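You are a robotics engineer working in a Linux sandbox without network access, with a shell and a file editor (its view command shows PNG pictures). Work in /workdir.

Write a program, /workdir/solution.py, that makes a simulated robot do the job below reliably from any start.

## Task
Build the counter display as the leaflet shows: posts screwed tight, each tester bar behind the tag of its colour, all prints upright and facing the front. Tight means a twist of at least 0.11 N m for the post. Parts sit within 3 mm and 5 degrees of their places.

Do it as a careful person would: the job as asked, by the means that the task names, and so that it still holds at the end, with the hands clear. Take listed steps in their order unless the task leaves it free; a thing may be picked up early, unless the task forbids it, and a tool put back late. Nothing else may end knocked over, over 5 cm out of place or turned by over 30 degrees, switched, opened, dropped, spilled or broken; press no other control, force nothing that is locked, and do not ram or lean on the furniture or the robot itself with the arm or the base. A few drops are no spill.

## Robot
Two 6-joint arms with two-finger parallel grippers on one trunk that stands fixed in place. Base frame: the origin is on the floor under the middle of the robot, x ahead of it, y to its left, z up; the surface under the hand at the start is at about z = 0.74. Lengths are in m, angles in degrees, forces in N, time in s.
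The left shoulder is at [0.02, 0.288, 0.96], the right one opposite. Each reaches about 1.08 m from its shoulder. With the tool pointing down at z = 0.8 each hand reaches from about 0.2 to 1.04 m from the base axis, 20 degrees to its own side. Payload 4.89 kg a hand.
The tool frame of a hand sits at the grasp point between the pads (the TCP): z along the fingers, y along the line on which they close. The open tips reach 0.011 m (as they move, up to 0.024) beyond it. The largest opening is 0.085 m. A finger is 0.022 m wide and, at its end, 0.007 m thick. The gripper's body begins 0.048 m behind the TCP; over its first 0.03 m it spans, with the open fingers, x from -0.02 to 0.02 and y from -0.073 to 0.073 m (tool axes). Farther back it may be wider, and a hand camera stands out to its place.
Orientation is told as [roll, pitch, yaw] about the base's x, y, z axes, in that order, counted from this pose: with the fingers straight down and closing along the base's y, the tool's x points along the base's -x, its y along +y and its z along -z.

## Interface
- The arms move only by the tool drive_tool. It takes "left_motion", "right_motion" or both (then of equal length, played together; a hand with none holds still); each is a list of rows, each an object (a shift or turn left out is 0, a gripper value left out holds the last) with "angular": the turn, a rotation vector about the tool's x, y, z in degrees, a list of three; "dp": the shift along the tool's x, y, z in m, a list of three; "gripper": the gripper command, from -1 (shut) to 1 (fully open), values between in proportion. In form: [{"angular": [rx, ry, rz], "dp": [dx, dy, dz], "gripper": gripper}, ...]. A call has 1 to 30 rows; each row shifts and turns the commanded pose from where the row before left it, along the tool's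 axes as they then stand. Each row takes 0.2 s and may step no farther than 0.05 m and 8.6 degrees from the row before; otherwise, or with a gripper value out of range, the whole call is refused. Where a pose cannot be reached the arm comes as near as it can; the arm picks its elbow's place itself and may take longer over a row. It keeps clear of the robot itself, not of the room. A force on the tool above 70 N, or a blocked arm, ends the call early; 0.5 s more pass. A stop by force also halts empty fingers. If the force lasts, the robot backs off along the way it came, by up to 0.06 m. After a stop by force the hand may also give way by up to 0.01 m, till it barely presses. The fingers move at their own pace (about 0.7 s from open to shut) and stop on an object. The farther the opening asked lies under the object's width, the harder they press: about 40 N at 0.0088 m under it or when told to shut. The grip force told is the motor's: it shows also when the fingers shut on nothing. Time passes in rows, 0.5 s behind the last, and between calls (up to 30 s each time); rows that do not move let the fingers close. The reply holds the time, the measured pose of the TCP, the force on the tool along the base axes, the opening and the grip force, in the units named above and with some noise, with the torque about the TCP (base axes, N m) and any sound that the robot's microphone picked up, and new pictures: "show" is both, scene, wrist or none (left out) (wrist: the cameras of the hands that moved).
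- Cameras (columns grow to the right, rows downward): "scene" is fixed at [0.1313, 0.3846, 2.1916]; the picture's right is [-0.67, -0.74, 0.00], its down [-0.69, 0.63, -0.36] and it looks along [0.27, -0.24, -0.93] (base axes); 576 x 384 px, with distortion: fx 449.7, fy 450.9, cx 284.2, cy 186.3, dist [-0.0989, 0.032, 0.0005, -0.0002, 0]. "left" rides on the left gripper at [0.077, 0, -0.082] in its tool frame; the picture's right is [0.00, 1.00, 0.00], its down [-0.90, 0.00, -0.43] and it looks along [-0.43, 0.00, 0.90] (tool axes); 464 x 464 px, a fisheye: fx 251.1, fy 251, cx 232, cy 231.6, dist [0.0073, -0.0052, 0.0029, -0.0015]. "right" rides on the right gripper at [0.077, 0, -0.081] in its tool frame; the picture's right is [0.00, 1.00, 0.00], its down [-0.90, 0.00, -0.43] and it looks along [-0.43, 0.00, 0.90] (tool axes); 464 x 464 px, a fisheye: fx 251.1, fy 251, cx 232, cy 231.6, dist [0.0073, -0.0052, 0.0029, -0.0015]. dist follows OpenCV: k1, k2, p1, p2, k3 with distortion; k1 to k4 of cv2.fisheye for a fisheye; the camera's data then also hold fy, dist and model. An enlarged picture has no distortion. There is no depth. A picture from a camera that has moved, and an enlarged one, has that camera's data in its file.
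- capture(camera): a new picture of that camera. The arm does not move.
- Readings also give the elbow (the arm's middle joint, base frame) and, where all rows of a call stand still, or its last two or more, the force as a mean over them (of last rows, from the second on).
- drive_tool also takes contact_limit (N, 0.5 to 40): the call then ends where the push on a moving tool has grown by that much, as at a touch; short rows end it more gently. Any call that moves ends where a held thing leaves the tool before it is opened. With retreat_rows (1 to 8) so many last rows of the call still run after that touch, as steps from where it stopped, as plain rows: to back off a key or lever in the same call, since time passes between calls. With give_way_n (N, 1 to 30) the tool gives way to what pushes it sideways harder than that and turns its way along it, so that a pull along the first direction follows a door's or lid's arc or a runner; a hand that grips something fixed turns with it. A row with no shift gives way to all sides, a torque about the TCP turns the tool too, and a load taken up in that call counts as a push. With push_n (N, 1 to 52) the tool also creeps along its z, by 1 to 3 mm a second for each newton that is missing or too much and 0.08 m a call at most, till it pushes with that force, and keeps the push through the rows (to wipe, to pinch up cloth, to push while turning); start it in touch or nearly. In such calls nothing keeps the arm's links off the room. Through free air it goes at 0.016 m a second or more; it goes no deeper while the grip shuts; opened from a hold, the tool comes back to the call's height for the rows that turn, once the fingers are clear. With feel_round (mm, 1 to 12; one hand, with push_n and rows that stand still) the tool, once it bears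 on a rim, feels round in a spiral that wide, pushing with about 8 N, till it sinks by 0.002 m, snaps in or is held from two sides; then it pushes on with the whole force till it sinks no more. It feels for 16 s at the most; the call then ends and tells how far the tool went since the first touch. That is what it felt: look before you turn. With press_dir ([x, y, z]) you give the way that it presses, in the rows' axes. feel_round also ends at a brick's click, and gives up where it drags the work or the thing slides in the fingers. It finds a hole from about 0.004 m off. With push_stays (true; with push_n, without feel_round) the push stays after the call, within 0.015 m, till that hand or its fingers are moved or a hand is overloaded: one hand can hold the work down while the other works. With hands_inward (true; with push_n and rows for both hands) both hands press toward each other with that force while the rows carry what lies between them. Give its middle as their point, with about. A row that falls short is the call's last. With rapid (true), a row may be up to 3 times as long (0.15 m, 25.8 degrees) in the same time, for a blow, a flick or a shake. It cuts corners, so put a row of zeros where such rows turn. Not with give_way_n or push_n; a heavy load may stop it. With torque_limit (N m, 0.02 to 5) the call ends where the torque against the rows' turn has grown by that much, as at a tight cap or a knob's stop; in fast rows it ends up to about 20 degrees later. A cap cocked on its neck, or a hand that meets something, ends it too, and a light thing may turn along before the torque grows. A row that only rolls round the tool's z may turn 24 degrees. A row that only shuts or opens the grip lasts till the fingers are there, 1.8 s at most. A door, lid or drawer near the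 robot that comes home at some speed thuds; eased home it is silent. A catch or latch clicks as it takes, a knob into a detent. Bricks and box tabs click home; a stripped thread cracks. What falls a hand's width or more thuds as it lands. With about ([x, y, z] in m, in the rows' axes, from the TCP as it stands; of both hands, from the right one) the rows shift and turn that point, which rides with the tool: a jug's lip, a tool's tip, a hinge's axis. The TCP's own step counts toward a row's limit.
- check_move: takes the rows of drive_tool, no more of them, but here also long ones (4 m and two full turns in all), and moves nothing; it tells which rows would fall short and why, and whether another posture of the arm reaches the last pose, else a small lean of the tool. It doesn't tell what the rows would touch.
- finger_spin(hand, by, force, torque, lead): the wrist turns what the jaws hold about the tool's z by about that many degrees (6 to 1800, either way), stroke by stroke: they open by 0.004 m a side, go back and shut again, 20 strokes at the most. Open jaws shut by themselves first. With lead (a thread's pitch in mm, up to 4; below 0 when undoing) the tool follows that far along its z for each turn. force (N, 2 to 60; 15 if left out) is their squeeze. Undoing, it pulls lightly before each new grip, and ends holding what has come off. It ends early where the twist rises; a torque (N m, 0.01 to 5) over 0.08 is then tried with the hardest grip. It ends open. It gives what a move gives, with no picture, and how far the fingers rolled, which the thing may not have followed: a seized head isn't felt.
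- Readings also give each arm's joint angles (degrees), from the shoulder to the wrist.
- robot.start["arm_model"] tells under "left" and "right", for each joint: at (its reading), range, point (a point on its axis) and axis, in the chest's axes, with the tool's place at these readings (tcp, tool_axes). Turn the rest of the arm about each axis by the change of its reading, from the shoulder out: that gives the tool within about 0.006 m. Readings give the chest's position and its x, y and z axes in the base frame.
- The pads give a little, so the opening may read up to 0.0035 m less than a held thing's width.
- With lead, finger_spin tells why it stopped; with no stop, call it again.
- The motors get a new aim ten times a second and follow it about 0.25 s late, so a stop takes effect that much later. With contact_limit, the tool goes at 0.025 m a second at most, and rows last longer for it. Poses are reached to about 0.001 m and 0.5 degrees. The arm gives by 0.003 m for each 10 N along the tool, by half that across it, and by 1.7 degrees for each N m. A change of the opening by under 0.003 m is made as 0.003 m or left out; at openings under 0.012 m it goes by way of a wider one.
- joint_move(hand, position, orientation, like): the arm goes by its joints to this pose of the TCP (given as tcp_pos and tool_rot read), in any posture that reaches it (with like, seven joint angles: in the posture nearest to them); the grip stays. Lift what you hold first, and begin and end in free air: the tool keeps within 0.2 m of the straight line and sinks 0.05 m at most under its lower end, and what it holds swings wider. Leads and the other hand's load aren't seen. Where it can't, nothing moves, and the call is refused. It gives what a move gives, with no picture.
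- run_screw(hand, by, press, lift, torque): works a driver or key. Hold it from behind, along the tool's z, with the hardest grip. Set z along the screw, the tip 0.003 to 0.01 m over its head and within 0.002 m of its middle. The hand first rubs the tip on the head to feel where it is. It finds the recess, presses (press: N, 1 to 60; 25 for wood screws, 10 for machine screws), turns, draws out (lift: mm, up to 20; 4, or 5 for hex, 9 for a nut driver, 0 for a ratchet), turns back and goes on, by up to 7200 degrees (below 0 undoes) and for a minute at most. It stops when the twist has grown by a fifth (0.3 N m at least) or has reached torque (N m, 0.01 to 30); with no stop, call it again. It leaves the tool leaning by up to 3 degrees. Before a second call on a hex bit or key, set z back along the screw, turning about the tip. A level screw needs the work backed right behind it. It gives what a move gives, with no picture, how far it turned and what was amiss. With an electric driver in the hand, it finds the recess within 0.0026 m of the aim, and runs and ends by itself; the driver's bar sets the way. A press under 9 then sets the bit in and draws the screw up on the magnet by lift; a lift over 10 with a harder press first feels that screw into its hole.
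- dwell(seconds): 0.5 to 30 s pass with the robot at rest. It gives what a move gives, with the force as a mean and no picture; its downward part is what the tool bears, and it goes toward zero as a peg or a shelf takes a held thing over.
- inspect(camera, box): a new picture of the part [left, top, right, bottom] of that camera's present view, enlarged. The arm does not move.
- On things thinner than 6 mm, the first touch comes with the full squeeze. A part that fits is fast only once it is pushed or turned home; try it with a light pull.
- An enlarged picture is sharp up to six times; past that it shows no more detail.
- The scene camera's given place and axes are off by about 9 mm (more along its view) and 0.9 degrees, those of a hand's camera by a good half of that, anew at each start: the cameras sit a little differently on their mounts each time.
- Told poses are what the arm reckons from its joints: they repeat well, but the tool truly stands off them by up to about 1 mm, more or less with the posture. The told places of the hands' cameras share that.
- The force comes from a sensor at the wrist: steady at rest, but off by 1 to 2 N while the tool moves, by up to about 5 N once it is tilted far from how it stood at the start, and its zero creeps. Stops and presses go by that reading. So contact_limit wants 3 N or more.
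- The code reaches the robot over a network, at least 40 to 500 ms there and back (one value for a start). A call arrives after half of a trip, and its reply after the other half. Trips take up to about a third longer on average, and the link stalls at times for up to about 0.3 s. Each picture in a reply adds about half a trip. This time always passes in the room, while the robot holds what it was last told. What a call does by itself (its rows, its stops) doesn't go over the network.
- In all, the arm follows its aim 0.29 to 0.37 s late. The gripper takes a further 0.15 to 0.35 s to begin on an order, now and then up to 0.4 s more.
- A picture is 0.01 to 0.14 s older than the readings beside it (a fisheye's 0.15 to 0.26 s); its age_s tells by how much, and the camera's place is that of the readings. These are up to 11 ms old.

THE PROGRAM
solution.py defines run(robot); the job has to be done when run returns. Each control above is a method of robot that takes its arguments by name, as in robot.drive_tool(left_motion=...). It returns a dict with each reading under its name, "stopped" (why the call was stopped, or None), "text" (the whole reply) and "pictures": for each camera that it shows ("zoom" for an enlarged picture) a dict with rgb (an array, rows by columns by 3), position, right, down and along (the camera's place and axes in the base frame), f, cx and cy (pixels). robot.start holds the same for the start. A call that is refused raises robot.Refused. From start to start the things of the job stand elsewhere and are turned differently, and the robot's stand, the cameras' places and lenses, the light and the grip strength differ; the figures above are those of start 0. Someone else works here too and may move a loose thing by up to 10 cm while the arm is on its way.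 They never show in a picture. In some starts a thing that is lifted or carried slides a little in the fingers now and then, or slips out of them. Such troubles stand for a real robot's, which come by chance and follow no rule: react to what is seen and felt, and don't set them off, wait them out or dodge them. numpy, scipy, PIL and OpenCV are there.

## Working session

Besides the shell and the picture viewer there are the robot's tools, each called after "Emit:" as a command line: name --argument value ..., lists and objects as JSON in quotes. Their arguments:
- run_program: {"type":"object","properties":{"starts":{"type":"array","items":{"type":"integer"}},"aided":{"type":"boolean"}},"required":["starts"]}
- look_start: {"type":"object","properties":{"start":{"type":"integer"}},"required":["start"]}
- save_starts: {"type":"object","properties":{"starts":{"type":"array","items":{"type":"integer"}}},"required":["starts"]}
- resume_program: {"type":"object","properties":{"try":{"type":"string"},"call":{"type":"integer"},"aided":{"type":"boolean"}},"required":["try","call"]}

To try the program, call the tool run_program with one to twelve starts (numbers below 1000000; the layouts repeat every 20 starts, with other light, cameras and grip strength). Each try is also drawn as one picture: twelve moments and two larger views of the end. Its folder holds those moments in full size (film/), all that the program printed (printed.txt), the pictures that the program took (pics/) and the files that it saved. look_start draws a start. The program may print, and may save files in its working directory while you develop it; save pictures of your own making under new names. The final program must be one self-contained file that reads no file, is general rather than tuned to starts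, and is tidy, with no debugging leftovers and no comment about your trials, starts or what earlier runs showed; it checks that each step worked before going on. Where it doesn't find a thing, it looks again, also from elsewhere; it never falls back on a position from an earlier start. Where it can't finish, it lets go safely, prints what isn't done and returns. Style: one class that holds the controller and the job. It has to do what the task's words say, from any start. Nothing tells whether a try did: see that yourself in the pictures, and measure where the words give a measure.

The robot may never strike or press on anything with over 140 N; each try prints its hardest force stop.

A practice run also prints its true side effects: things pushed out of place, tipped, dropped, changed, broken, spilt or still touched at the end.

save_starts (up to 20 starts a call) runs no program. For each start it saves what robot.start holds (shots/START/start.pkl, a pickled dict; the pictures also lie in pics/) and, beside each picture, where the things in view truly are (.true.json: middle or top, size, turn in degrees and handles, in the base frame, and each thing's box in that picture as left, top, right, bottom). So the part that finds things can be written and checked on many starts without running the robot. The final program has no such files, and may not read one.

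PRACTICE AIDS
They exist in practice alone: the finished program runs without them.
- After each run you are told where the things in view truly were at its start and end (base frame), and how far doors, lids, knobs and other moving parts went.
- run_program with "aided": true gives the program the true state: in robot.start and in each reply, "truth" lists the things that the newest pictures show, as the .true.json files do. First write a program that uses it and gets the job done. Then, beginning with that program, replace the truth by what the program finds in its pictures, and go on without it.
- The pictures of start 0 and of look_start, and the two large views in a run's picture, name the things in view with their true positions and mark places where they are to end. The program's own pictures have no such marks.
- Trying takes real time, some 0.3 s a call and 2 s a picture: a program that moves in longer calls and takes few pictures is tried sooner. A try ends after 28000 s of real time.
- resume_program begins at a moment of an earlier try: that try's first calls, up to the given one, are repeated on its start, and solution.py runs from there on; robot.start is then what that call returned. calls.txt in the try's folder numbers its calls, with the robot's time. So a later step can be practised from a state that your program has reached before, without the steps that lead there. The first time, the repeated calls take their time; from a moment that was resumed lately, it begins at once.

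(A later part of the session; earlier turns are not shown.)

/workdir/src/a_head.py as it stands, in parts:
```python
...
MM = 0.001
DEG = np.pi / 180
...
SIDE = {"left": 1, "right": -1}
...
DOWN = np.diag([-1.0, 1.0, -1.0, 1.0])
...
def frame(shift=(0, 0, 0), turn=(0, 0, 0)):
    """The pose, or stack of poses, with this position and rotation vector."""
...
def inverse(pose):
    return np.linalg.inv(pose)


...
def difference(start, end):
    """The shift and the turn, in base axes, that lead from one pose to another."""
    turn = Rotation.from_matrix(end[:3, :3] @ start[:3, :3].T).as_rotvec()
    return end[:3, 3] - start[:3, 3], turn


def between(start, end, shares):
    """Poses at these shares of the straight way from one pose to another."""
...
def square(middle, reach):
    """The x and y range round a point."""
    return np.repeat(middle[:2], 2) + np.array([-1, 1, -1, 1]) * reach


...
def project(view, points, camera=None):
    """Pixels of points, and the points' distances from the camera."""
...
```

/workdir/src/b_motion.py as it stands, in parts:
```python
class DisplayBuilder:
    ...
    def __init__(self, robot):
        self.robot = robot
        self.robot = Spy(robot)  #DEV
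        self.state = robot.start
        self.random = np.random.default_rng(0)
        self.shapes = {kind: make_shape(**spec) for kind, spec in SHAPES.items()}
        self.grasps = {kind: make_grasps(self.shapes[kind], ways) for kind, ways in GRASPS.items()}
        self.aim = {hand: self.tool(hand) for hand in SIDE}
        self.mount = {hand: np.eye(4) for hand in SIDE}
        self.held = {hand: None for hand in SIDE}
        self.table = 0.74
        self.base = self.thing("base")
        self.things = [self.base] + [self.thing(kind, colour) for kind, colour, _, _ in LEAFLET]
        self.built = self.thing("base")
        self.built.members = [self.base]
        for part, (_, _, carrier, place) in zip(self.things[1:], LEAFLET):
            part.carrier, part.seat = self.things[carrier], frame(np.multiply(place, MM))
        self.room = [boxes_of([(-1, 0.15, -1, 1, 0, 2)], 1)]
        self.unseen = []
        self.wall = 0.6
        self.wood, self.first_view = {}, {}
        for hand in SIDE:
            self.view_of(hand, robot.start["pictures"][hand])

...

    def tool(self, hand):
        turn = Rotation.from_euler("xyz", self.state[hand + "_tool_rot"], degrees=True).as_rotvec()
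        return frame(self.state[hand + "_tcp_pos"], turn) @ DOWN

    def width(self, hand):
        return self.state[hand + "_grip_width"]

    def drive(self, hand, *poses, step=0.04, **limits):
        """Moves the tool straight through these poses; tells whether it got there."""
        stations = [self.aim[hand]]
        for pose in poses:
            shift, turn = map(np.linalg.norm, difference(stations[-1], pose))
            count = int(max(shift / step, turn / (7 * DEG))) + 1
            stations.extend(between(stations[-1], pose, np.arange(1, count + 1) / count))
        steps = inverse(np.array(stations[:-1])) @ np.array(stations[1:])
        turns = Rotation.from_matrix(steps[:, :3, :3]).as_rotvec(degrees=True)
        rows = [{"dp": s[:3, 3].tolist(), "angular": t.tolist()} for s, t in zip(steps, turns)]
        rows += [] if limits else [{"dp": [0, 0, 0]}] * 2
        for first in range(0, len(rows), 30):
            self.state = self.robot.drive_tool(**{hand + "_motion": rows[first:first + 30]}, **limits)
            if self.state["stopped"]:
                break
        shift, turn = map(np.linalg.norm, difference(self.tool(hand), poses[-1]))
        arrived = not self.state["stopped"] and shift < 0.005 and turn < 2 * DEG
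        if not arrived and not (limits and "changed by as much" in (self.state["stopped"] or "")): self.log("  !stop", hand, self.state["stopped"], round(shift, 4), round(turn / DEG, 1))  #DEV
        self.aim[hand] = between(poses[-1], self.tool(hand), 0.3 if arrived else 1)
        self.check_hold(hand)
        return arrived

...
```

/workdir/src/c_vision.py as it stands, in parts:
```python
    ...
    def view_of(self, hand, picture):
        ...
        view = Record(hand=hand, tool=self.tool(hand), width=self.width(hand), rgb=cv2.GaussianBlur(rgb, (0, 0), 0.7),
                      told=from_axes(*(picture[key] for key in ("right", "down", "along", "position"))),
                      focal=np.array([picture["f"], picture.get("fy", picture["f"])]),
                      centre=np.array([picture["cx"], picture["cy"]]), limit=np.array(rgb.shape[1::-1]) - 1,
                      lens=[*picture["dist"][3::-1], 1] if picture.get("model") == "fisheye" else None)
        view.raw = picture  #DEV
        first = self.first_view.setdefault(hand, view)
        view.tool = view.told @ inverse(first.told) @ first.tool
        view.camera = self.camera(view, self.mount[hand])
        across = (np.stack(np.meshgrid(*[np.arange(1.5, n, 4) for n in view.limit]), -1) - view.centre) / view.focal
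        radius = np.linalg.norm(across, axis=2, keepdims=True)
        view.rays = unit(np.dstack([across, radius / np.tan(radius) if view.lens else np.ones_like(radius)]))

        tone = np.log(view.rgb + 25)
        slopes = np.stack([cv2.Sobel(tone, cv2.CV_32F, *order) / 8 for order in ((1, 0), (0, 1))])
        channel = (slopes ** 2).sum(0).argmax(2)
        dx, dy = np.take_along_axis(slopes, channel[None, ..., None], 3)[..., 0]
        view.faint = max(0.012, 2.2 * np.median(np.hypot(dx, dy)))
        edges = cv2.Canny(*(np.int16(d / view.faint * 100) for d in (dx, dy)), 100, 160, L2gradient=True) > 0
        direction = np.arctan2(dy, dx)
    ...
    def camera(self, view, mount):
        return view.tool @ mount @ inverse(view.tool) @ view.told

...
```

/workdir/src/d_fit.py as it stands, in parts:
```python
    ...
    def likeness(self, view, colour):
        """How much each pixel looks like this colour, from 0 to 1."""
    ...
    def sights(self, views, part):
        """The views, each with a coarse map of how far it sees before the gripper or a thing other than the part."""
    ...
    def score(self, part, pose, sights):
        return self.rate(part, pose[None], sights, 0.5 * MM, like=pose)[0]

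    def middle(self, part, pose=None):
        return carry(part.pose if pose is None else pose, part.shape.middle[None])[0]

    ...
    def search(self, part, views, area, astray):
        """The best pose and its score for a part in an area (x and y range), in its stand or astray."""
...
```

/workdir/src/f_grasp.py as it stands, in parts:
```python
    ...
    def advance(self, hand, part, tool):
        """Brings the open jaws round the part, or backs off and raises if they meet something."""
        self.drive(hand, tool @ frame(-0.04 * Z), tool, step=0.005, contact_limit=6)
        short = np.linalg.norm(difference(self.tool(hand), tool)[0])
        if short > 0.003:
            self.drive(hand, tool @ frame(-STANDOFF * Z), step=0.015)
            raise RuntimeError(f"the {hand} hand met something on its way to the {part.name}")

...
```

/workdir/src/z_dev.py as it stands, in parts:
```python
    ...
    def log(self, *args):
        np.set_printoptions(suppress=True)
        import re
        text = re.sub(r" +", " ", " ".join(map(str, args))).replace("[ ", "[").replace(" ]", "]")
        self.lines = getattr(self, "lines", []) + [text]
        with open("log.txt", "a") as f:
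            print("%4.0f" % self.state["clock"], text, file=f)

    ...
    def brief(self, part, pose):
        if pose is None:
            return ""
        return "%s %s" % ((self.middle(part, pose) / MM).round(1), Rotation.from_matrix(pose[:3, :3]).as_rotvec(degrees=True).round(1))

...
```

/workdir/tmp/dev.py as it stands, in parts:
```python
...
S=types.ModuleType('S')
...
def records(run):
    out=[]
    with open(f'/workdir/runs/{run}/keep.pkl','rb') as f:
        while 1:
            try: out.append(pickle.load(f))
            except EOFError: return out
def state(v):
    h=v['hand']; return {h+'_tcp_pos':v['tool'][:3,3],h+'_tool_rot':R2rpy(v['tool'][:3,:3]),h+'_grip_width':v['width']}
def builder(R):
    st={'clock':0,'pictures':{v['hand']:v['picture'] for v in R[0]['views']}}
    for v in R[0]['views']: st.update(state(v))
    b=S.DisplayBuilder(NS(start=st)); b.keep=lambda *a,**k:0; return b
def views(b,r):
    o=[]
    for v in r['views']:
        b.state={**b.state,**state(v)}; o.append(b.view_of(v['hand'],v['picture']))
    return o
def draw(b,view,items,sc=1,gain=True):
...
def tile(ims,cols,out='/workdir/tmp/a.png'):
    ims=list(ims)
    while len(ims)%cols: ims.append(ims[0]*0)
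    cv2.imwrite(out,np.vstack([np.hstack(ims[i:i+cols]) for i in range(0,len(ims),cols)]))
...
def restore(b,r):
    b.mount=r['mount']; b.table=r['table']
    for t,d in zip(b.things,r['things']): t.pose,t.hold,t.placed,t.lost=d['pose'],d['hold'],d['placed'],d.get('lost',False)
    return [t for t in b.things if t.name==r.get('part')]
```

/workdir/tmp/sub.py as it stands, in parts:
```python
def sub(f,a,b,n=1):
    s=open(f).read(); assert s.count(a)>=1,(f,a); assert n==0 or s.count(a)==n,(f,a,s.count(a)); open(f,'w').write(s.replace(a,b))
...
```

```bash
cd /workdir; cat src/g_job.py src/z_dev.py src/y_tail.py; cat tmp/make.py tmp/dev.py tmp/sub.py
```

```text
    # ------------------------------------------------------------------ putting parts in

    def line_up(self, hand, part, turn):
        """Holds the part over its place and measures both; gives the tool's pose for the part put in."""
        for attempt in range(6):
            tool = self.hover(part) @ turn @ inverse(part.hold)
            if self.apart(part, part.pose, tool @ part.hold) > 0.015:
                self.travel(hand, tool)
            else:
                self.drive(hand, tool, step=0.01)
            views = self.close_views(hand, carry(np.array([part.pose, self.place(part)]), part.shape.corners).reshape(-1, 3))
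            self.keep("hover", views, part=part.name, hand=hand)  #DEV
            in_hand = self.follow_hold(part, views)
            if not self.follow(part.carrier, views):
                self.locate(self.base)
                self.park(OTHER[hand])
            elif self.apart(part, part.pose, self.hover(part) @ turn) < 0.004 and (in_hand or attempt):
                return self.place(part) @ turn @ inverse(part.hold)
        raise RuntimeError(f"the {part.name} can't be lined up with its place")

    def lower_in(self, hand, part, goal, pecks):
        """Lowers the part gently, trying the likeliest spots in turn; tells whether it went in."""
        depth, *play = np.multiply(FITS[part.kind], MM)
        axes, grid = part.carrier.pose[:3, :2], np.stack(np.meshgrid(*[np.linspace(-6, 6, 61)] * 2), -1) * MM
        belief = (1 + ((grid / (0.4 * MM + 0.7 * np.array(play))) ** 2).sum(2)) ** -2.0
        rim = depth + 0.002
        self.drive(hand, frame((rim + 0.008) * Z) @ goal, step=0.01)
        for _ in range(pecks):
            chance = cv2.GaussianBlur(belief, (0, 0), play[0] / (0.3 * MM), sigmaY=play[1] / (0.3 * MM))
            offset = grid.reshape(-1, 2)[chance.argmax()]
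            aim = frame(axes @ offset) @ goal
            self.drive(hand, frame((rim + 0.0015) * Z) @ aim, step=0.005)
            self.drive(hand, frame(-0.003 * Z) @ aim, step=0.002, contact_limit=4.5)
            miss = difference(goal, self.tool(hand))[0]
            self.log("  peck", (offset / MM).round(1), (miss / MM).round(1), self.state[hand + "_force"])  #DEV
            if 0.0025 < miss[2] < depth - 0.002:
                self.drive(hand, frame(-(miss[2] + 0.004) * Z) @ self.aim[hand], step=0.002, contact_limit=10)
                miss = difference(goal, self.tool(hand))[0]
                self.log("  push", (miss / MM).round(1), self.state[hand + "_force"])  #DEV
            if miss[2] < 0.4 * depth:
                return True
            rim = max(miss[2], depth - 0.001)
            belief *= 1 - 0.85 * np.exp(-(((grid - miss @ axes) / play) ** 4).sum(2))
            if miss[2] < depth - 0.002:
                self.drive(hand, frame((rim - miss[2]) * Z) @ self.aim[hand], step=0.005)
        self.drive(hand, frame(0.015 * Z) @ self.aim[hand], step=0.005)
        return False

    def put_in(self, hand, part, turn):
        """Puts the held part into its seat and lets go."""
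        self.park(OTHER[hand])
        for pecks in (4, 8, 16):
            if self.lower_in(hand, part, self.line_up(hand, part, turn), pecks):
                self.let_go(hand, self.released(part.grasp))
                return
        raise RuntimeError(f"the {part.name} doesn't go into its seat")

    def check_seated(self, hand, part, raised):
        """Raises unless the pictures show the part, let go of, at its place or so far above it."""
        seat = frame(raised * Z) @ part.seat
        part.pose, part.placed = part.carrier.pose @ seat, True
        views = self.close_views(hand, carry(part.pose, part.shape.corners))
        for doubt in (1, 3):
            self.keep("seated", views, part=part.name)  #DEV
            self.follow(part.carrier, views)
            pose, score = self.settle(part, part.pose, self.sights(views, part), doubt, doubt, 1.5 * doubt, 1.5 * doubt)
            self.log("  seated %s %.2f" % (part.name, score), self.change(part, part.pose, pose), self.error(part, pose))  #DEV
            shift = self.middle(part, pose) - self.middle(part)
            if score > SEEN and np.abs(shift).max() < 0.0028 and pose[2, 2] > np.cos(3.5 * DEG):
                return
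            if doubt == 1:
                self.grip(hand, 0.085)
                views = self.viewpoints(hand, carry(part.pose, part.shape.corners), 0.2 + 0.4 * part.shape.size, 3)
        part.pose, part.placed, part.lost = pose, False, score < SEEN
        raise RuntimeError(f"the {part.name} doesn't sit in its place")

    def plan_spin(self, post):
        """The hand and turn that take the post straight from above."""
        upright = [g for g in self.grasps["post"] if g.tool[2, 2] < -0.999][:1]
        options = {hand: self.options(hand, post, upright, True) for hand in SIDE}
        hand = min(SIDE, key=lambda hand: options[hand][0][0] - 2 * SIDE[hand] * post.pose[1, 3])
        if options[hand][0][0] == np.inf:
            raise RuntimeError("no hand reaches the post from above")
        return hand, upright[0], options[hand][1][0]

    def screw_down(self, post):
        """Turns a post that stands on its stud until it is tight, and checks that it has come down."""
        hand = self.approach(post, self.plan_spin)[0]
        for _ in range(5):
            self.state = self.robot.finger_spin(hand=hand, by=1800, lead=1.25, torque=TWIST)
            self.log("  spin", self.state.get("fingers rolled"), self.state["stopped"], self.tool(hand)[:3, 3].round(4))  #DEV
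            tight = "rose to the torque" in (self.state["stopped"] or "")
            if tight:
                break
        self.aim[hand] = self.tool(hand)
        self.let_go(hand, 0.045)
        self.check_seated(hand, post, 0)
        if not tight:
            raise RuntimeError("the post doesn't get tight")

    # ------------------------------------------------------------------ the job

    def attempt(self, part):
        """Takes one part on from wherever it is until it sits in its place."""
        if self.base.lost:
            self.locate(self.base)
        if not part.placed:
            hand = self.holder(part) or self.pick(part)
            for _ in SIDE:
                costs, turns = self.options(hand, part, [part.grasp], False)
                if costs[0] < np.inf:
                    break
                self.hand_over(hand, part)
                hand = OTHER[hand]
            self.put_in(hand, part, turns[0])
            self.check_seated(hand, part, THREAD * (part.kind == "post"))
        if part.kind == "post":
            self.screw_down(part)
        if part.carrier is self.base:
            self.built.members.append(part)
            self.built.shape = assemble([(self.base.shape, 0 * Z)]
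                                        + [(t.shape, t.seat[:3, 3] / MM) for t in self.built.members[1:]])

    def choose(self, part):
        """Gives this place the one of its like parts that lies nearest to it."""
        alike = [p for p in self.things if p.name == part.name and not p.placed and p.pose is not None]
        if not alike:
            raise RuntimeError(f"no {part.name} is to be seen")
        other = min(alike, key=lambda p: np.linalg.norm(self.middle(p) - self.place(part)[:3, 3]) + p.lost)
        part.pose, part.lost, other.pose, other.lost = other.pose, other.lost, part.pose, part.lost

    def install(self, part):
        """Puts one part in its place, trying again after each mishap; raises if it can't be done."""
        self.choose(part)
        for remaining in range(7, -1, -1):
            try:
                return self.attempt(part)
            except (RuntimeError, self.robot.Refused) as trouble:
                self.log("  TROUBLE", trouble)  #DEV
                self.troubles = getattr(self, "troubles", 0) + 1 + 2 * ("nowhere" in str(trouble))  #DEV
                if self.troubles > 4: raise  #DEV
                if not remaining:
                    raise
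                if not (part.placed or part.lost or self.holder(part)):
                    part.doubts.append(self.middle(part))
                    part.lost = True

    def leave(self):
        """Lets go of everything safely and takes both hands out of the way."""
        for hand in SIDE:
            try:
                if self.held[hand]:
                    self.set_down(hand)
                self.park(hand)
            except (RuntimeError, self.robot.Refused) as trouble:
                print(f"The {hand} hand stays where it is: {trouble}.")

    def build(self):
        done = 0
        self.keep("start", self.first_view.values())  #DEV
        try:
            self.find_base()
            self.survey()
            for part in self.things[1:]:
                self.log("==", part.name)  #DEV
                self.install(part)
                done += 1
        except (RuntimeError, self.robot.Refused) as trouble:
            print(f"Stopped: {trouble}. Not done:", ", ".join(part.name for part in self.things[1 + done:]))
        self.leave()
        self.finish()  #DEV
#DEV{
    def log(self, *args):
        np.set_printoptions(suppress=True)
        import re
        text = re.sub(r" +", " ", " ".join(map(str, args))).replace("[ ", "[").replace(" ]", "]")
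        self.lines = getattr(self, "lines", []) + [text]
        with open("log.txt", "a") as f:
            print("%4.0f" % self.state["clock"], text, file=f)

    def finish(self):
        import time
        print("cpu %.0f pecks %d" % (time.process_time(), sum("peck" in l for l in self.lines)), *[l for l in self.lines if "TROUBLE" in l or "!stop" in l][:6])

    def truth(self, kind):
        names = dict(base="display base", cheek="stepped cheek", post="post", shelf="display shelf", tag="scent tag", bar="tester soap bar", header="header sign")
        return [t for t in self.robot.truth if t["name"] == names[kind]]

    def error(self, part, pose):
        T = self.truth(part.kind)
        if not T:
            return ""
        m = self.middle(part, pose)
        t = min(T, key=lambda t: np.linalg.norm(t["centre"] - m))
        return "| err %s y%s t%s" % (((m - t["centre"]) / MM).round(1), t["yaw"], t["tilt"])

    def brief(self, part, pose):
        if pose is None:
            return ""
        return "%s %s" % ((self.middle(part, pose) / MM).round(1), Rotation.from_matrix(pose[:3, :3]).as_rotvec(degrees=True).round(1))

    def change(self, part, a, b):
        return "%s %s" % (((self.middle(part, b) - self.middle(part, a)) / MM).round(1), np.degrees(difference(a, b)[1]).round(1))

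    def keep(self, name, views, **more):
        import pickle
        data = [dict(hand=v.hand, picture=v.raw, tool=v.tool, width=v.width) for v in views]
        with open("keep.pkl", "ab") as f:
            pickle.dump(dict(name=name, clock=self.state["clock"], views=data, mount=dict(self.mount), wood=dict(self.wood), table=self.table,
                             things=[dict(kind=t.kind, colour=t.colour, pose=t.pose, hold=t.hold, placed=t.placed, lost=t.lost) for t in self.things],
                             truth=self.robot.truth, **more), f)
#DEV}


def run(robot):
    DisplayBuilder(robot).build()
import glob,re,sys
s=''.join(open(f).read() for f in sorted(glob.glob('/workdir/src/[a-h]_*.py'))+['/workdir/src/z_dev.py','/workdir/src/y_tail.py'])
if 'final' in sys.argv:
    s=re.sub(r'#DEV\{.*?#DEV\}\n','',s,flags=re.S); s=''.join(l for l in s.splitlines(True) if '#DEV' not in l)
open('/workdir/solution.py','w').write(s); compile(s,'s','exec'); print(len(s.splitlines()),'lines')
import pickle,numpy as np,time,sys,os,cv2,glob
from types import SimpleNamespace as NS
from lib import R2rpy
np.set_printoptions(precision=2,suppress=True,linewidth=200)
import types
S=types.ModuleType('S')
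exec(compile(''.join(open(f).read() for f in sorted(glob.glob('/workdir/src/[a-h]_*.py'))+['/workdir/src/z_dev.py']),'all','exec'),S.__dict__)
def records(run):
    out=[]
    with open(f'/workdir/runs/{run}/keep.pkl','rb') as f:
        while 1:
            try: out.append(pickle.load(f))
            except EOFError: return out
def state(v):
    h=v['hand']; return {h+'_tcp_pos':v['tool'][:3,3],h+'_tool_rot':R2rpy(v['tool'][:3,:3]),h+'_grip_width':v['width']}
def builder(R):
    st={'clock':0,'pictures':{v['hand']:v['picture'] for v in R[0]['views']}}
    for v in R[0]['views']: st.update(state(v))
    b=S.DisplayBuilder(NS(start=st)); b.keep=lambda *a,**k:0; return b
def views(b,r):
    o=[]
    for v in r['views']:
        b.state={**b.state,**state(v)}; o.append(b.view_of(v['hand'],v['picture']))
    return o
def draw(b,view,items,sc=1,gain=True):
    im=view.raw['rgb'][...,::-1].copy()
    if gain: im=np.clip(im*(190/np.percentile(im,97)),0,255).astype(np.uint8)
    im=cv2.resize(im,None,fx=sc,fy=sc,interpolation=cv2.INTER_CUBIC)
    for part,pose in items:
        sight=b.sights([view],part)[0]; eye=view.camera[:3,3]
        P,_,_,sh,_=S.outline(part.shape,pose,eye); px,_,_,free=b.sample(sight,P)
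        for u in ((px+.5)*sc-.5)[sh&free&b.unhidden(part.shape,pose,eye)]: cv2.circle(im,(int(u[0]*16),int(u[1]*16)),11,(0,0,255),-1,cv2.LINE_AA,4)
    return im[::-1,::-1].copy()
def tile(ims,cols,out='/workdir/tmp/a.png'):
    ims=list(ims)
    while len(ims)%cols: ims.append(ims[0]*0)
    cv2.imwrite(out,np.vstack([np.hstack(ims[i:i+cols]) for i in range(0,len(ims),cols)]))
def true_parts(b,T):
    """things with poses from the truth list"""
    names={'stepped cheek':'cheek','post':'post','display shelf':'shelf','scent tag':'tag','tester soap bar':'bar','header sign':'header'}
    T=sorted([t for t in T if t['name'] in names],key=lambda t:(t['name'],t['centre'][0])); out=[]; n={}
    for t in T:
        k=names[t['name']]; i=n[k]=n.get(k,-1)+1
        p=b.thing(k,{'tag':['charcoal','rose','oat','mint'],'bar':['oat','mint','charcoal','rose']}.get(k,[None]*4)[i])
        tilt=t['tilt'] if k=='header' and t['tilt']>45 else 0
        p.pose=S.frame(t['centre'],[0,0,np.radians(t['yaw']+90)])@S.frame(turn=[0,-np.radians(tilt),0])@S.frame(-p.shape.middle); p.truth=t; out.append(p)
    return out
def restore(b,r):
    b.mount=r['mount']; b.table=r['table']
    for t,d in zip(b.things,r['things']): t.pose,t.hold,t.placed,t.lost=d['pose'],d['hold'],d['placed'],d.get('lost',False)
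    return [t for t in b.things if t.name==r.get('part')]
def sub(f,a,b,n=1):
    s=open(f).read(); assert s.count(a)>=1,(f,a); assert n==0 or s.count(a)==n,(f,a,s.count(a)); open(f,'w').write(s.replace(a,b))
A,B,C,D,E_,F,G,Z=['/workdir/src/'+x for x in ('a_head.py','b_motion.py','c_vision.py','d_fit.py','e_find.py','f_grasp.py','g_job.py','z_dev.py')]
```

```bash
cd /workdir/tmp; cat t15.py; cat t11.py; ls ../runs | tail -12; grep -n "peck\|push" ../runs/021_start61/log.txt | head -60
```

```text
from dev import *
ims=[]
for run,true,false in (('021_start62',(.545,-.374),(.518,-.217)),('021_start64',(.443,-.376),(.4103,-.227)),('021_start66',(.445,-.268),(.422,-.110))):
    R=records(run); b=builder(R)
    r=[r for r in R if r['name']=='over'][1]; restore(b,r); V=views(b,r); p=b.things[9]
    for xy,ast in ((true,False),(false,True)):
        pose,sc=b.search(p,V,S.square(np.array(xy),.015),ast); b.score(p,pose,b.sights(V,p)); print(run,'%.2f'%sc,np.ravel(b.terms),b.brief(p,pose))
        for v in V[:2]:
            u=S.project(v,b.middle(p,pose))[0].astype(int); im=draw(b,v,[(p,pose)],4)[::-1,::-1]; L=cv2.resize(np.uint8(b.likeness(v,'charcoal')*255),None,fx=4,fy=4)
            c=lambda a:cv2.getRectSubPix(np.ascontiguousarray(a),(230,230),tuple(map(float,u*4)))
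            ims+=[c(im)]+([np.dstack([c(L)]*3)] if v is V[0] else [])
    for q in b.things[7:15]:
        pose,sc=b.search(q,V,r['area'],False); b.score(q,pose,b.sights(V,q)); print('   ',q.name,'%.2f'%sc,np.ravel(b.terms))
tile(ims,6)
from dev import *
from mock import Mock,truth
import re
class B(S.DisplayBuilder):
    def keep(s,*a,**k): pass
    def finish(s): pass
    def error(s,*a): return ''
    def log(s,*a):
        t=' '.join(map(str,a))
        if 'plan' in t:
            m=re.search(r'plan (.*) (left|right) cost (\S+) width (\S+) along \[(.*?)\]',t); v=np.array(m[5].split(),float)
            if float(m[3])>.5 or s.verbose: s.out.append(f"{m[1]}:{m[2][0]}{m[3]}/{np.degrees(np.arccos(-v[2])):.0f}")
        elif 'TROUBLE' in t or '!stop' in t: s.out.append(t)
    def photograph(s,h,p=None): return NS(tool=s.tool(h))
    def sights(s,*a): return []
    def search(s,part,sights,area,rests):
        if part.kind=="base": return s.bp,1
        for p in s.T:
            m=s.middle(p)
            if p.name==part.name and area[0]<m[0]<area[1] and area[2]<m[1]<area[3]: s.T=[q for q in s.T if q is not p]; return p.pose,1
        return None,0
    def calibrate(s,h,c): return len(s.viewpoints(h,S.carry(s.base.pose,s.base.shape.corners),.35,c))>2
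    def refine(s,part,pose,*a): return pose,1
    def grip(s,h,w):
        super().grip(h,w or s.want); s.robot.st[h+'_finger_force']=0 if w else 40
    def shut_on(s,h,part,g,pose): s.want=g.width; super().shut_on(h,part,g,pose)
    def hand_over(s,*a): s.out.append('HANDOVER'); super().hand_over(*a)
for i in map(int,sys.argv[1:]):
    m=Mock(i); m.Refused=KeyError; m.finger_spin=lambda **k:{**m.st,'stopped':'rose to the torque'}; t=time.time()
    b=B(m); b.verbose=0; b.out=[]; b.T=true_parts(b,truth(i)); b.bp=S.frame(np.array([p for p in b.T if p.name=='oat bar'][0].truth['centre'])*[1,1,0]+[.15,.255,.74])
    b.build(); print(i,b.bp[:2,3],m.calls,m.rows,round(time.time()-t),*b.out[:12],flush=True)
018_start0
019_start0
020_start41
020_start45
020_start48
021_start61
021_start62
021_start63
021_start64
021_start65
021_start66
022_start61
32: 370  peck [0. 0.] [0.1 0.2 0.] [-0.4, -0.1, 0.5]
41: 402  peck [0. 0.] [-0. -0.3 -0.1] [0.0, 0.0, 0.1]
50: 440  peck [0. 0.] [0. -0.3 8.7] [-0.4, -1.7, 0.2]
51: 444  peck [0. 0.4] [0. 0.6 -0.5] [0.4, -2.2, 0.4]
65: 613  peck [0. 0.] [0.5 -0.1 -1.3] [-0.1, -1.6, 0.8]
79: 773  peck [0. 0.] [-0.1 -0.4 15.] [-0.3, -0.3, 0.3]
80: 776  peck [0.2 0.6] [-0. 0.9 14.2] [0.2, -0.6, -1.9]
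81: 778  peck [1. -0.4] [1.1 -0.3 15.2] [-0.2, 0.0, -0.6]
82: 782  peck [-1.2 -0.2] [-1.5 -0.4 1.] [-0.5, -0.2, 0.2]
91: 817  peck [0. 0.] [-0.5 -0. 0.5] [-0.6, 0.1, 0.0]
100: 848  peck [0. 0.] [-0.3 0.2 10.4] [-0.8, -0.2, 0.1]
101: 851  peck [0.2 0.] [0. -0.6 10.7] [-1.7, -0.4, 0.1]
102: 854  peck [0.2 0.2] [0.6 0.3 11.6] [-0.2, -0.2, 0.8]
103: 856  peck [0.2 0.] [0.6 0.1 11.5] [-0.4, -0.4, 0.6]
106: 866  peck [0. 0.] [-0.2 -0.4 10.7] [-1.4, 0.2, 0.1]
107: 868  peck [0.2 0.2] [0.5 0.6 11.7] [-0.3, -0.2, 0.7]
108: 871  peck [0. 0.2] [-0.2 -0.1 10.6] [-0.8, 0.0, 0.2]
109: 874  peck [0.4 -0.2] [-0.6 -0.1 10.9] [-0.6, -0.3, 0.0]
110: 877  peck [0.4 -0.2] [1.7 -0.2 11.7] [-0.4, -0.5, 0.1]
111: 880  peck [0.4 -0.2] [-0.3 0. 10.6] [-1.2, -0.7, 0.1]
112: 882  peck [0.4 -0.2] [0.6 -0.9 11.6] [0.2, -0.3, 0.3]
113: 885  peck [0.4 0.] [0.1 0.6 11.] [-1.1, 0.0, 0.5]
116: 894  peck [0. 0.] [-0.3 -0.4 10.8] [-1.0, -0.8, -0.1]
117: 897  peck [0.2 0.] [0.5 0.4 11.6] [0.1, -0.1, 0.0]
118: 900  peck [0. 0.] [-0.2 -0.2 11.1] [-1.1, -0.1, 0.2]
119: 902  peck [0.2 -0.2] [1.2 -0.2 11.5] [0.1, -0.2, 0.1]
120: 905  peck [0.2 -0.2] [-0.7 0.2 10.] [-1.4, -0.2, -0.8]
121: 908  peck [0.2 -0.2] [0.8 -0.4 11.6] [-0.6, -0.3, -0.1]
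122: 911  peck [0. 0.2] [-0.3 0. 10.8] [-1.5, -0.4, 0.6]
123: 913  peck [0.2 -0.2] [0.4 -0.7 11.5] [-0.3, -0.5, -0.2]
124: 916  peck [0. 0.6] [-0. 1.1 11.] [-0.5, -0.5, -0.5]
125: 919  peck [0.2 0.2] [1.1 0.3 11.6] [-0.2, -0.7, 0.3]
126: 921  peck [0.2 0.2] [-0.6 0.2 10.4] [-0.9, -0.6, 0.2]
127: 924  peck [0.2 0.] [0.2 0.1 11.2] [-0.9, -0.3, 0.0]
128: 927  peck [-0.2 -1.] [0.3 -1.1 11.5] [0.0, -0.2, 0.6]
129: 930  peck [-0.2 0.6] [-0.7 0.3 10.7] [-1.3, -0.2, 0.5]
130: 932  peck [-0.6 -1.] [-0.1 -1. 11.] [-0.7, -0.2, 0.2]
131: 935  peck [0. 0.6] [0.4 1.2 11.5] [-0.1, -0.5, 0.5]
135: 945  peck [0. 0.] [0.1 -0.2 12.5] [0.2, -0.3, 0.4]
136: 948  peck [-0.2 0.2] [-0.4 0.4 11.9] [-1.0, -0.4, -0.3]
137: 950  peck [0.2 0.4] [-0.6 -0. 11.8] [-0.9, -0.5, 0.2]
138: 953  peck [0.2 0.4] [1.5 1. 12.3] [-0.5, -0.3, 0.2]
141: 963  peck [0. 0.] [-0.3 0.1 10.8] [-1.0, -0.1, 0.0]
142: 965  peck [0.2 0.] [0.4 -0.5 11.9] [-0.2, -0.6, 0.2]
143: 968  peck [0.2 0.2] [1. 0.4 11.8] [-0.2, -0.5, 0.0]
144: 971  peck [0.2 0.2] [-0.9 0.2 10.] [-0.7, 0.2, -0.2]
145: 974  peck [0.2 0.2] [1.1 0. 11.9] [-0.4, -0.6, 0.7]
146: 976  peck [0.2 0.2] [-0.5 -0.1 10.6] [-0.9, -0.2, 0.3]
147: 979  peck [0.2 0.2] [0.8 0.1 11.9] [-0.3, -0.7, 0.8]
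148: 982  peck [0.2 0.2] [0.4 0. 11.7] [0.2, -0.3, 0.5]
151: 992  peck [0. 0.] [0.7 0.4 12.5] [0.4, -0.1, 0.5]
152: 994  peck [0. 0.] [-1. 0.7 10.5] [-0.5, 0.3, 0.5]
153: 997  peck [0. 0.] [-0.4 -1.1 11.7] [-1.9, -0.3, 1.0]
154:1000  peck [0. 0.] [0.3 -0.3 12.4] [-0.1, -0.8, 0.5]
155:1002  peck [-0.2 0.2] [0.6 0.1 12.5] [0.0, -0.4, 0.4]
156:1005  peck [-0.2 0.2] [-0.6 0.5 11.5] [-1.0, 0.1, 0.2]
157:1008  peck [-0.2 0.] [-0.2 0.2 12.1] [-0.9, 0.3, -0.4]
158:1011  peck [-0.2 -0.4] [0.6 -0.6 12.2] [-0.2, -0.4, 0.4]
159:1014  peck [-0.4 -0.4] [-0.9 -0.8 11.6] [-0.5, -0.1, -0.1]
160:1016  peck [-0.2 -0.2] [-0.5 0.1 11.8] [-0.5, -0.3, 0.0]
```

```bash
cd /workdir/tmp; cat > e1.py <<'EOF'
from sub import *
sub(B,"""        self.aim = {hand: self.tool(hand) for hand in SIDE}
        self.mount = {hand: np.eye(4) for hand in SIDE}
""","""        self.skew = {hand: np.eye(4) for hand in SIDE}
        self.mount = {hand: np.eye(4) for hand in SIDE}
        self.aim = {hand: self.tool(hand) for hand in SIDE}
""")
sub(B,"""    def tool(self, hand):
        turn = Rotation.from_euler("xyz", self.state[hand + "_tool_rot"], degrees=True).as_rotvec()
        return frame(self.state[hand + "_tcp_pos"], turn) @ DOWN
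""","""    def tool(self, hand):
        \"\"\"The tool's pose as read, brought in line with the place of its camera in the last picture.\"\"\"
        turn = Rotation.from_euler("xyz", self.state[hand + "_tool_rot"], degrees=True).as_rotvec()
        return frame(self.state[hand + "_tcp_pos"], turn) @ DOWN @ self.skew[hand]
""")
sub(B,"""        self.aim[hand] = between(poses[-1], self.tool(hand), 0.3 if arrived else 1)
""","""        reached = poses[-1] if arrived else min(stations, key=lambda pose: self.offset(hand, pose))
        self.aim[hand] = between(reached, self.tool(hand), 0.3 if arrived or self.offset(hand, reached) < 0.003 else 1)
""")
sub(B,"""        shift, turn = map(np.linalg.norm, difference(self.tool(hand), poses[-1]))
        arrived = not self.state["stopped"] and shift < 0.005 and turn < 2 * DEG
        if not arrived and not (limits and "changed by as much" in (self.state["stopped"] or "")): self.log("  !stop", hand, self.state["stopped"], round(shift, 4), round(turn / DEG, 1))  #DEV
""","""        arrived = not self.state["stopped"] and self.offset(hand, poses[-1]) < 0.005
        if not arrived and not (limits and "changed by as much" in (self.state["stopped"] or "")): self.log("  !stop", hand, self.state["stopped"], round(self.offset(hand, poses[-1]), 4))  #DEV
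""")
sub(B,"""    def drive(self, hand""","""    def offset(self, hand, pose):
        \"\"\"How far the tool is from this pose, a degree counting as 2.5 mm.\"\"\"
        shift, turn = map(np.linalg.norm, difference(self.tool(hand), pose))
        return max(shift, 2.5 * MM * turn / DEG)

    def drive(self, hand""")
sub(C,"""        view.camera = self.camera(view, self.mount[hand])
""","""        view.camera = self.camera(view, self.mount[hand])
        skew = inverse(self.tool(hand)) @ view.tool
        self.skew[hand], self.aim[hand] = self.skew[hand] @ skew, self.aim[hand] @ skew
""")
sub(F,"""        short = np.linalg.norm(difference(self.tool(hand), tool)[0])
        if short > 0.003:
""","""        if self.offset(hand, tool) > 0.003:
""")
EOF
python e1.py; sed -n 95,135p ../runs/021_start61/log.txt | cut -c1-150 | grep -v peck; grep -n "tag" -A3 ../runs/021_start62/log.txt | sed -n 1,80p | cut -c1-150
```

```text
 821  plan mint tag left cost 0.1 width 0.006 along [0. -0. -1.] [0. 0. 39.]
 829  follow mint tag 0.82 [1.3 -0.4 -0.6] [-0.1 -0.1 0.1] | err [1.9 0. 1.4] y-90.0 t0
 835  shut left 0.0061 34.1 [-2.4, -0.1, 0.0]
 842  hold mint tag 0.51 [1.6 0. 0.4] [0.9 0.3 0.3] | err [2.4 -0.4 0.3] y-90.0 t1
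 842  follow shelf 0.58 [0.6 0.6 0.5] [0.1 -0. -0.] | err [2.6 -0.5 0.7] y-90.0 t0
 860  hold mint tag 0.51 [1.6 -0.3 -0.1] [0.4 0.3 -0.1] | err [2. -0.2 0.9] y-90.0 t0
 860  follow shelf 0.61 [-0.1 -0.1 -0.1] [0. -0. -0.1] | err [1.6 -0.6 0.6] y-90.0 t0
 888  hold mint tag 0.51 [1.8 -0.4 -0.] [0.1 0. -0.1] | err [2.3 -0.2 1.] y-90.0 t1
 888  follow shelf 0.60 [0.2 0. -0.] [0. 0. -0.] | err [1.7 -0.5 0.6] y-90.0 t0
 937  TROUBLE the mint tag doesn't go into its seat
 939  hold mint tag 0.48 [1.5 0.2 0.7] [0.7 -0. -0.3] | err [1.5 0.2 1.7] y-90.0 t1
 939  follow shelf 0.63 [0.1 0. -0.] [0. -0. 0.] | err [1.8 -0.5 0.6] y-90.0 t0
18: 222  search mint tag 0.59 [712.7 -371.8 763.9] [-0. 0. 1.7]
19: 222  search rose tag 0.55 [600.5 -373.4 764.5] [0. -0. -178.5]
20: 222  search charcoal tag 0.40 [505.7 -266.9 760.5] [0. 0. 1.5]
21: 265  closer charcoal tag 0.31 [511.2 -270.9 764.4] [0. -0.1 -0.1]
22: 265  search charcoal tag 0.47 [518.2 -217. 742.4] [-69.7 69. 69.7]
23: 291  closer charcoal tag 0.46 [508.5 -226.8 748.3] [-0.8 90. 0.8]
24: 291  search oat tag 0.46 [656.6 -372.7 763.5] [-0. -0. 0.5]
25: 310  closer oat tag 0.46 [656.6 -372.7 763.5] [-0. -0. 0.4]
26- 333  search header 0.64 [840.3 -301.7 792.3] [1.4 3.5 45.8]
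27- 333 == cheek
28- 333  plan cheek left cost 0.0 width 0.01 along [0. 0. -1.] [22. 0. 88.]
--
119: 882 == mint tag
120: 882  plan mint tag right cost 0.3 width 0.006 along [0. -0. -1.] [0. 0. 39.]
121: 896  follow mint tag 0.78 [-0.2 -0.1 1.2] [0. 0.1 -0.7] | err [-0.5 -1.9 2.] y-89.0 t0
122- 902  shut right 0.006 42.2 [0.5, 0.7, 0.9]
123: 909  hold mint tag 0.57 [-0.9 1. 0.1] [0.7 -0.2 0.] | err [-0.2 -0.8 0.9] y-90.0 t1
124- 909  follow shelf 0.66 [-1.2 -1.3 0.5] [-0.1 -0. -0.2] | err [-0.7 -1.1 1.8] y-90.0 t0
125- 916  peck [0. 0.] [0.5 0.1 -0.6] [0.2, 1.0, 1.4]
126- 919  follow shelf 0.65 [0.2 0. 0.4] [0. -0. 0.] | err [-0.4 -1.1 2.2] y-90.0 t0
127: 919  seated mint tag 0.81 [0.1 -0.3 -0.4] [-0.3 0.5 -0.4] | err [-0.6 -0.5 2.5] y-90.0 t0
128: 919 == rose tag
129: 919  plan rose tag right cost 0.4 width 0.006 along [0. -0. -1.] [0. 0. 39.]
130: 927  follow rose tag 0.78 [-0.1 -0.3 1.1] [-0. -0. -0.3] | err [-0.6 -0.8 2.7] y-89.0 t0
131- 933  shut right 0.006 42.8 [0.3, 0.9, 0.7]
132: 939  hold rose tag 0.51 [-0.2 -2.8 6.8] [0.2 0.5 0.] | err [-1. -3.4 8.6] y-90.0 t1
133- 939  follow shelf 0.62 [0.2 0.1 0.5] [-0.1 0. -0.] | err [-0.2 -1. 2.7] y-90.0 t0
134: 942  hold rose tag 0.49 [-0.3 -0.4 0.9] [0.3 0.2 0.] | err [-1.1 -4.3 10.3] y-90.0 t0
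135- 942  follow shelf 0.65 [0.3 -0.1 -0.4] [-0.1 0. -0.1] | err [0.1 -1.1 2.3] y-90.0 t0
136- 947  peck [0. 0.] [0.8 0.6 19.3] [0.1, 0.4, 1.5]
137- 949  peck [0. 0.] [-0.3 0.1 19.5] [-0.1, 0.7, 0.5]
--
140: 958  hold rose tag 0.46 [-0.5 0.7 -1.4] [-0.1 -0.2 0.3] | err [-0.8 -3.3 8.8] y-89.0 t1
141- 958  follow shelf 0.62 [-0.2 0.3 -0.2] [-0.1 0. 0.] | err [-0.1 -0.8 2.1] y-90.0 t0
142- 963  peck [0. 0.] [0.1 0.4 18.2] [0.3, 0.9, 1.9]
143- 965  peck [-0.2 -0.2] [0. -1.2 17.7] [0.7, -0.1, 1.2]
--
150: 983  hold rose tag 0.44 [-0.6 0.2 -0.9] [-0.4 -0.2 0.2] | err [-1.2 -3.3 7.7] y-90.0 t1
151- 983  follow shelf 0.61 [-0. 0.6 0.1] [-0.1 0. -0.] | err [-0.2 -1.1 2.2] y-90.0 t0
152- 988  peck [0. 0.] [0.2 0.4 17.1] [-0.3, 0.3, 3.0]
153- 991  peck [-0.2 -0.2] [-0.8 -0.2 17.] [0.2, 0.5, 1.3]
--
168:1028  TROUBLE the rose tag doesn't go into its seat
169:1029  hold rose tag 0.45 [-0.3 -0.2 0.4] [0.1 -0.2 0.] | err [-0.9 -3.9 8.6] y-90.0 t1
170-1029  follow shelf 0.59 [0.4 -0.2 -0.3] [-0.1 0. -0.1] | err [0.2 -1.3 1.9] y-90.0 t0
171-1035  peck [0. 0.] [0.7 -0.4 17.9] [0.1, 0.8, 1.6]
172-1037  peck [0. 0.] [-0.9 -0.3 18.1] [0.2, 0.4, 1.2]
--
175:1045  hold rose tag 0.41 [-0.4 1.1 -1.9] [-0.3 0. 0.] | err [-1. -3. 6.8] y-90.0 t1
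176-1045  follow shelf 0.62 [0.1 0.2 0.1] [-0. 0. 0.1] | err [-0.7 -1.2 2.1] y-90.0 t0
177-1050  peck [0. 0.] [-0. 0.4 16.1] [0.1, 0.3, 1.6]
178-1053  peck [0. -0.2] [0.2 -1.4 14.9] [-0.1, -0.1, 1.5]
--
185:1071  hold rose tag 0.48 [-0.9 -2.8 6.1] [0.2 -0.1 -0.1] | err [-1.8 -6. 13.1] y-90.0 t1
186-1071  follow shelf 0.61 [-0.3 0.1 0.] [0. 0. -0.1] | err [0. -1.1 2.1] y-90.0 t0
187:1074  hold rose tag 0.48 [-0.2 0.3 -0.9] [0.2 -0.4 -0.] | err [-1.2 -5.2 12.2] y-90.0 t1
188-1074  follow shelf 0.62 [0. 0.1 0.1] [0. 0. 0.] | err [0. -1. 2.1] y-90.0 t0
189-1078  !stop right None 0.0065 0.4
190-1079  peck [0. 0.] [0.5 0.1 21.2] [0.3, 0.7, 1.3]
--
206:1118  TROUBLE the rose tag doesn't go into its seat
207:1119  hold rose tag 0.47 [-0.4 0.6 -1.8] [0.4 -0.5 0.] | err [-0.6 -4.2 10.8] y-90.0 t0
208-1119  follow shelf 0.63 [0.3 0.1 -0.2] [-0. 0. 0.] | err [-0.7 -0.9 2.] y-90.0 t0
209-1123  !stop right None 0.0053 0.3
210-1124  peck [0. 0.] [0.2 0.6 19.8] [-0.2, 0.4, 1.6]
--
214:1134  hold rose tag 0.46 [-0.5 0.4 -0.9] [-0.1 -0.2 0.] | err [-0.5 -4.3 10.] y-90.0 t1
215-1134  follow shelf 0.62 [0.2 -0. -0.1] [-0. -0. -0.] | err [-0.5 -0.9 1.9] y-90.0 t0
216-1140  peck [0. 0.] [0.2 -0.2 19.] [0.1, 0.7, 1.7]
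217-1142  peck [-0.2 0.2] [-0.5 0.6 19.5] [0.1, 0.8, 1.2]
--
224:1160  hold rose tag 0.43 [-0.6 0.3 -0.7] [-0.1 0. -0.1] | err [-0.1 -3.6 9.4] y-90.0 t1
225-1160  follow shelf 0.63 [0.3 0.1 0.2] [-0. -0. 0.] | err [-0.2 -0.8 2.] y-90.0 t0
226-1165  peck [0. 0.] [0.2 0.2 18.2] [0.0, 0.3, 2.2]
227-1168  peck [-0.2 0.] [-0.5 -0.4 18.5] [0.3, 0.6, 1.1]
--
242:1205  TROUBLE the rose tag doesn't go into its seat
243:1206  hold rose tag 0.46 [-1.1 -8.8 3.9] [-0.4 0. -0.] | err [-1.3 -12.4 13.5] y-90.0 t0
244-1206  follow shelf 0.60 [-0.2 -0.2 -0.1] [0. -0. -0.] | err [-0.4 -1. 2.] y-90.0 t0
245:1209  hold rose tag 0.48 [-0.3 3.7 6.6] [-0. -0.5 0.1] | err [-0.5 -8.6 20.] y-90.0 t0
```

```bash
cd /workdir/tmp; cat > e2.py <<'EOF'
from sub import *
sub(G,"""        rim = depth + 0.002
        self.drive(hand, frame((rim + 0.008) * Z) @ goal, step=0.01)
        for _ in range(pecks):
""","""        rim = depth + 0.016
        for _ in range(pecks):
""")
sub(G,"""            self.drive(hand, frame(-0.003 * Z) @ aim, step=0.002, contact_limit=4.5)
""","""            self.drive(hand, frame(-0.005 * Z) @ aim, step=0.002, contact_limit=4.5)
""")
sub(G,"""            if miss[2] < 0.4 * depth:
                return True
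""","""            if miss[2] < 0.5 * depth:
                return True
            if miss[2] > depth + 0.004:
                part.hold = inverse(self.tool(hand)) @ frame((depth - miss[2]) * Z) @ part.pose
                break
""")
EOF
python e2.py; cat > t15.py <<'EOF'
from dev import *
ims=[]
for run,true,false in (('021_start62',(.545,-.374),(.518,-.217)),('021_start64',(.443,-.376),(.4103,-.227)),('021_start66',(.445,-.268),(.422,-.110))):
    R=records(run); b=builder(R)
    r=[r for r in R if r['name']=='over'][1]; restore(b,r); V=views(b,r); p=b.things[9]
    print(run,r['area'],[ (t['centre']) for t in r['truth'] if t['name']=='scent tag'], [(t.name) for t in b.things if not t.lost])
    for xy,ast in ((true,False),(false,True)):
        pose,sc=b.search(p,V,S.square(np.array(xy),.015),ast)
        if pose is None: print('none'); pose=S.frame([*xy,b.table+.009])
        sc=b.score(p,pose,b.sights(V,p)); print(run,'%.2f'%sc,np.ravel(b.terms),b.brief(p,pose))
        for v in V[:2]:
            u=S.project(v,b.middle(p,pose))[0].astype(int); im=draw(b,v,[(p,pose)],4)[::-1,::-1]; L=cv2.resize(np.uint8(b.likeness(v,'charcoal')*255),None,fx=4,fy=4)
            c=lambda a:cv2.getRectSubPix(np.ascontiguousarray(a),(230,230),tuple(map(float,u*4)))
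            ims+=[c(im)]+([np.dstack([c(L)]*3)] if v is V[0] else [])
tile(ims,6)
EOF
python t15.py
```

```text
021_start62 [0.59 0.72 0.11 0.24] [[0.713, -0.37, 0.763], [0.601, -0.373, 0.763], [0.545, -0.374, 0.763], [0.657, -0.372, 0.763]] ['base', 'cheek', 'shelf', 'shelf']
none
021_start62 0.00 [0. 0. 0. 0.] [ 545.  -374.   763.6] [0. 0. 0.]
none
021_start62 0.00 [0. 0. 0. 0.] [ 518.  -217.   763.6] [0. 0. 0.]
021_start64 [0.5  0.63 0.12 0.25] [[0.611, -0.376, 0.763], [0.499, -0.376, 0.763], [0.443, -0.376, 0.763], [0.555, -0.376, 0.763]] ['base', 'cheek', 'shelf', 'shelf']
none
021_start64 0.00 [0. 0. 0. 0.] [ 443.  -376.   763.8] [0. 0. 0.]
none
021_start64 0.00 [0. 0. 0. 0.] [ 410.3 -227.   763.8] [0. 0. 0.]
021_start66 [0.51 0.64 0.23 0.36] [[0.613, -0.269, 0.763], [0.501, -0.268, 0.763], [0.445, -0.268, 0.763], [0.557, -0.268, 0.763]] ['base', 'cheek', 'shelf', 'shelf']
none
021_start66 0.00 [0. 0. 0. 0.] [ 445.  -268.   764.2] [0. 0. 0.]
none
021_start66 0.00 [0. 0. 0. 0.] [ 422.  -110.   764.2] [0. 0. 0.]
```

View /workdir/tmp/a.png

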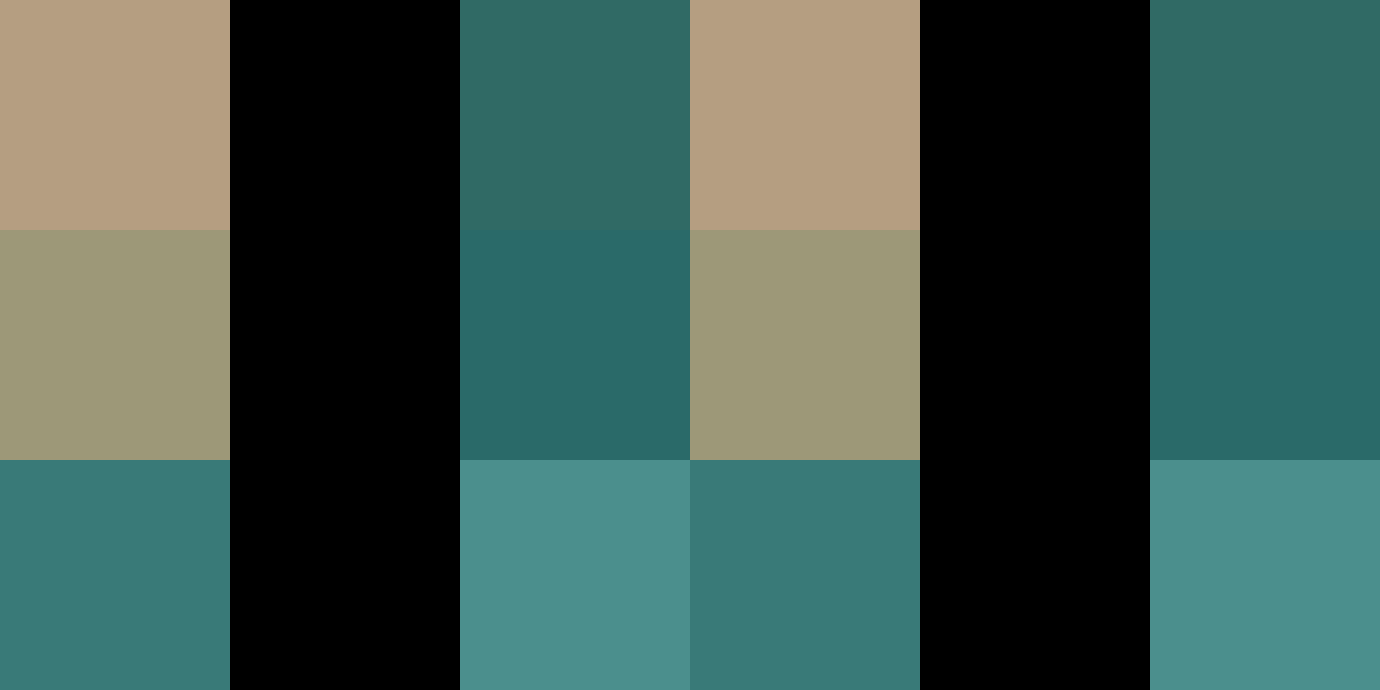

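```bash
cd /workdir/tmp; sed -i "s/r=\[r for r in R if r\['name'\]=='over'\]\[1\]/r=[r for r in R if r['name']=='over' and r['area'][2]<true[1]<r['area'][3] and r['area'][1]-r['area'][0]>.3][0]/; /print(run,r\['area'\]/d" t15.py; python t15.py
```

```text
021_start62 0.39 [0.54 0.55 0.6  0.48] [ 544.6 -374.4  764.4] [   0.    -0.  -178.2]
021_start62 0.36 [0.44 0.61 0.84 0.56] [ 508.5 -226.5  742.1] [ 1.1 90.  -1.1]
021_start64 0.31 [0.42 0.67 0.55 0.49] [ 443.1 -375.6  770. ] [  -0.     0.  -179.1]
021_start64 0.26 [0.35 0.49 0.8  0.56] [ 427.1 -216.6  740. ] [-69.8  68.9  69.8]
021_start66 0.40 [0.54 0.55 0.67 0.45] [ 444.1 -268.2  765.1] [ -0.    0.  179.9]
021_start66 0.36 [0.44 0.65 0.85 0.53] [ 412.6 -119.7  744.5] [-126.6    1.4  126.7]
```

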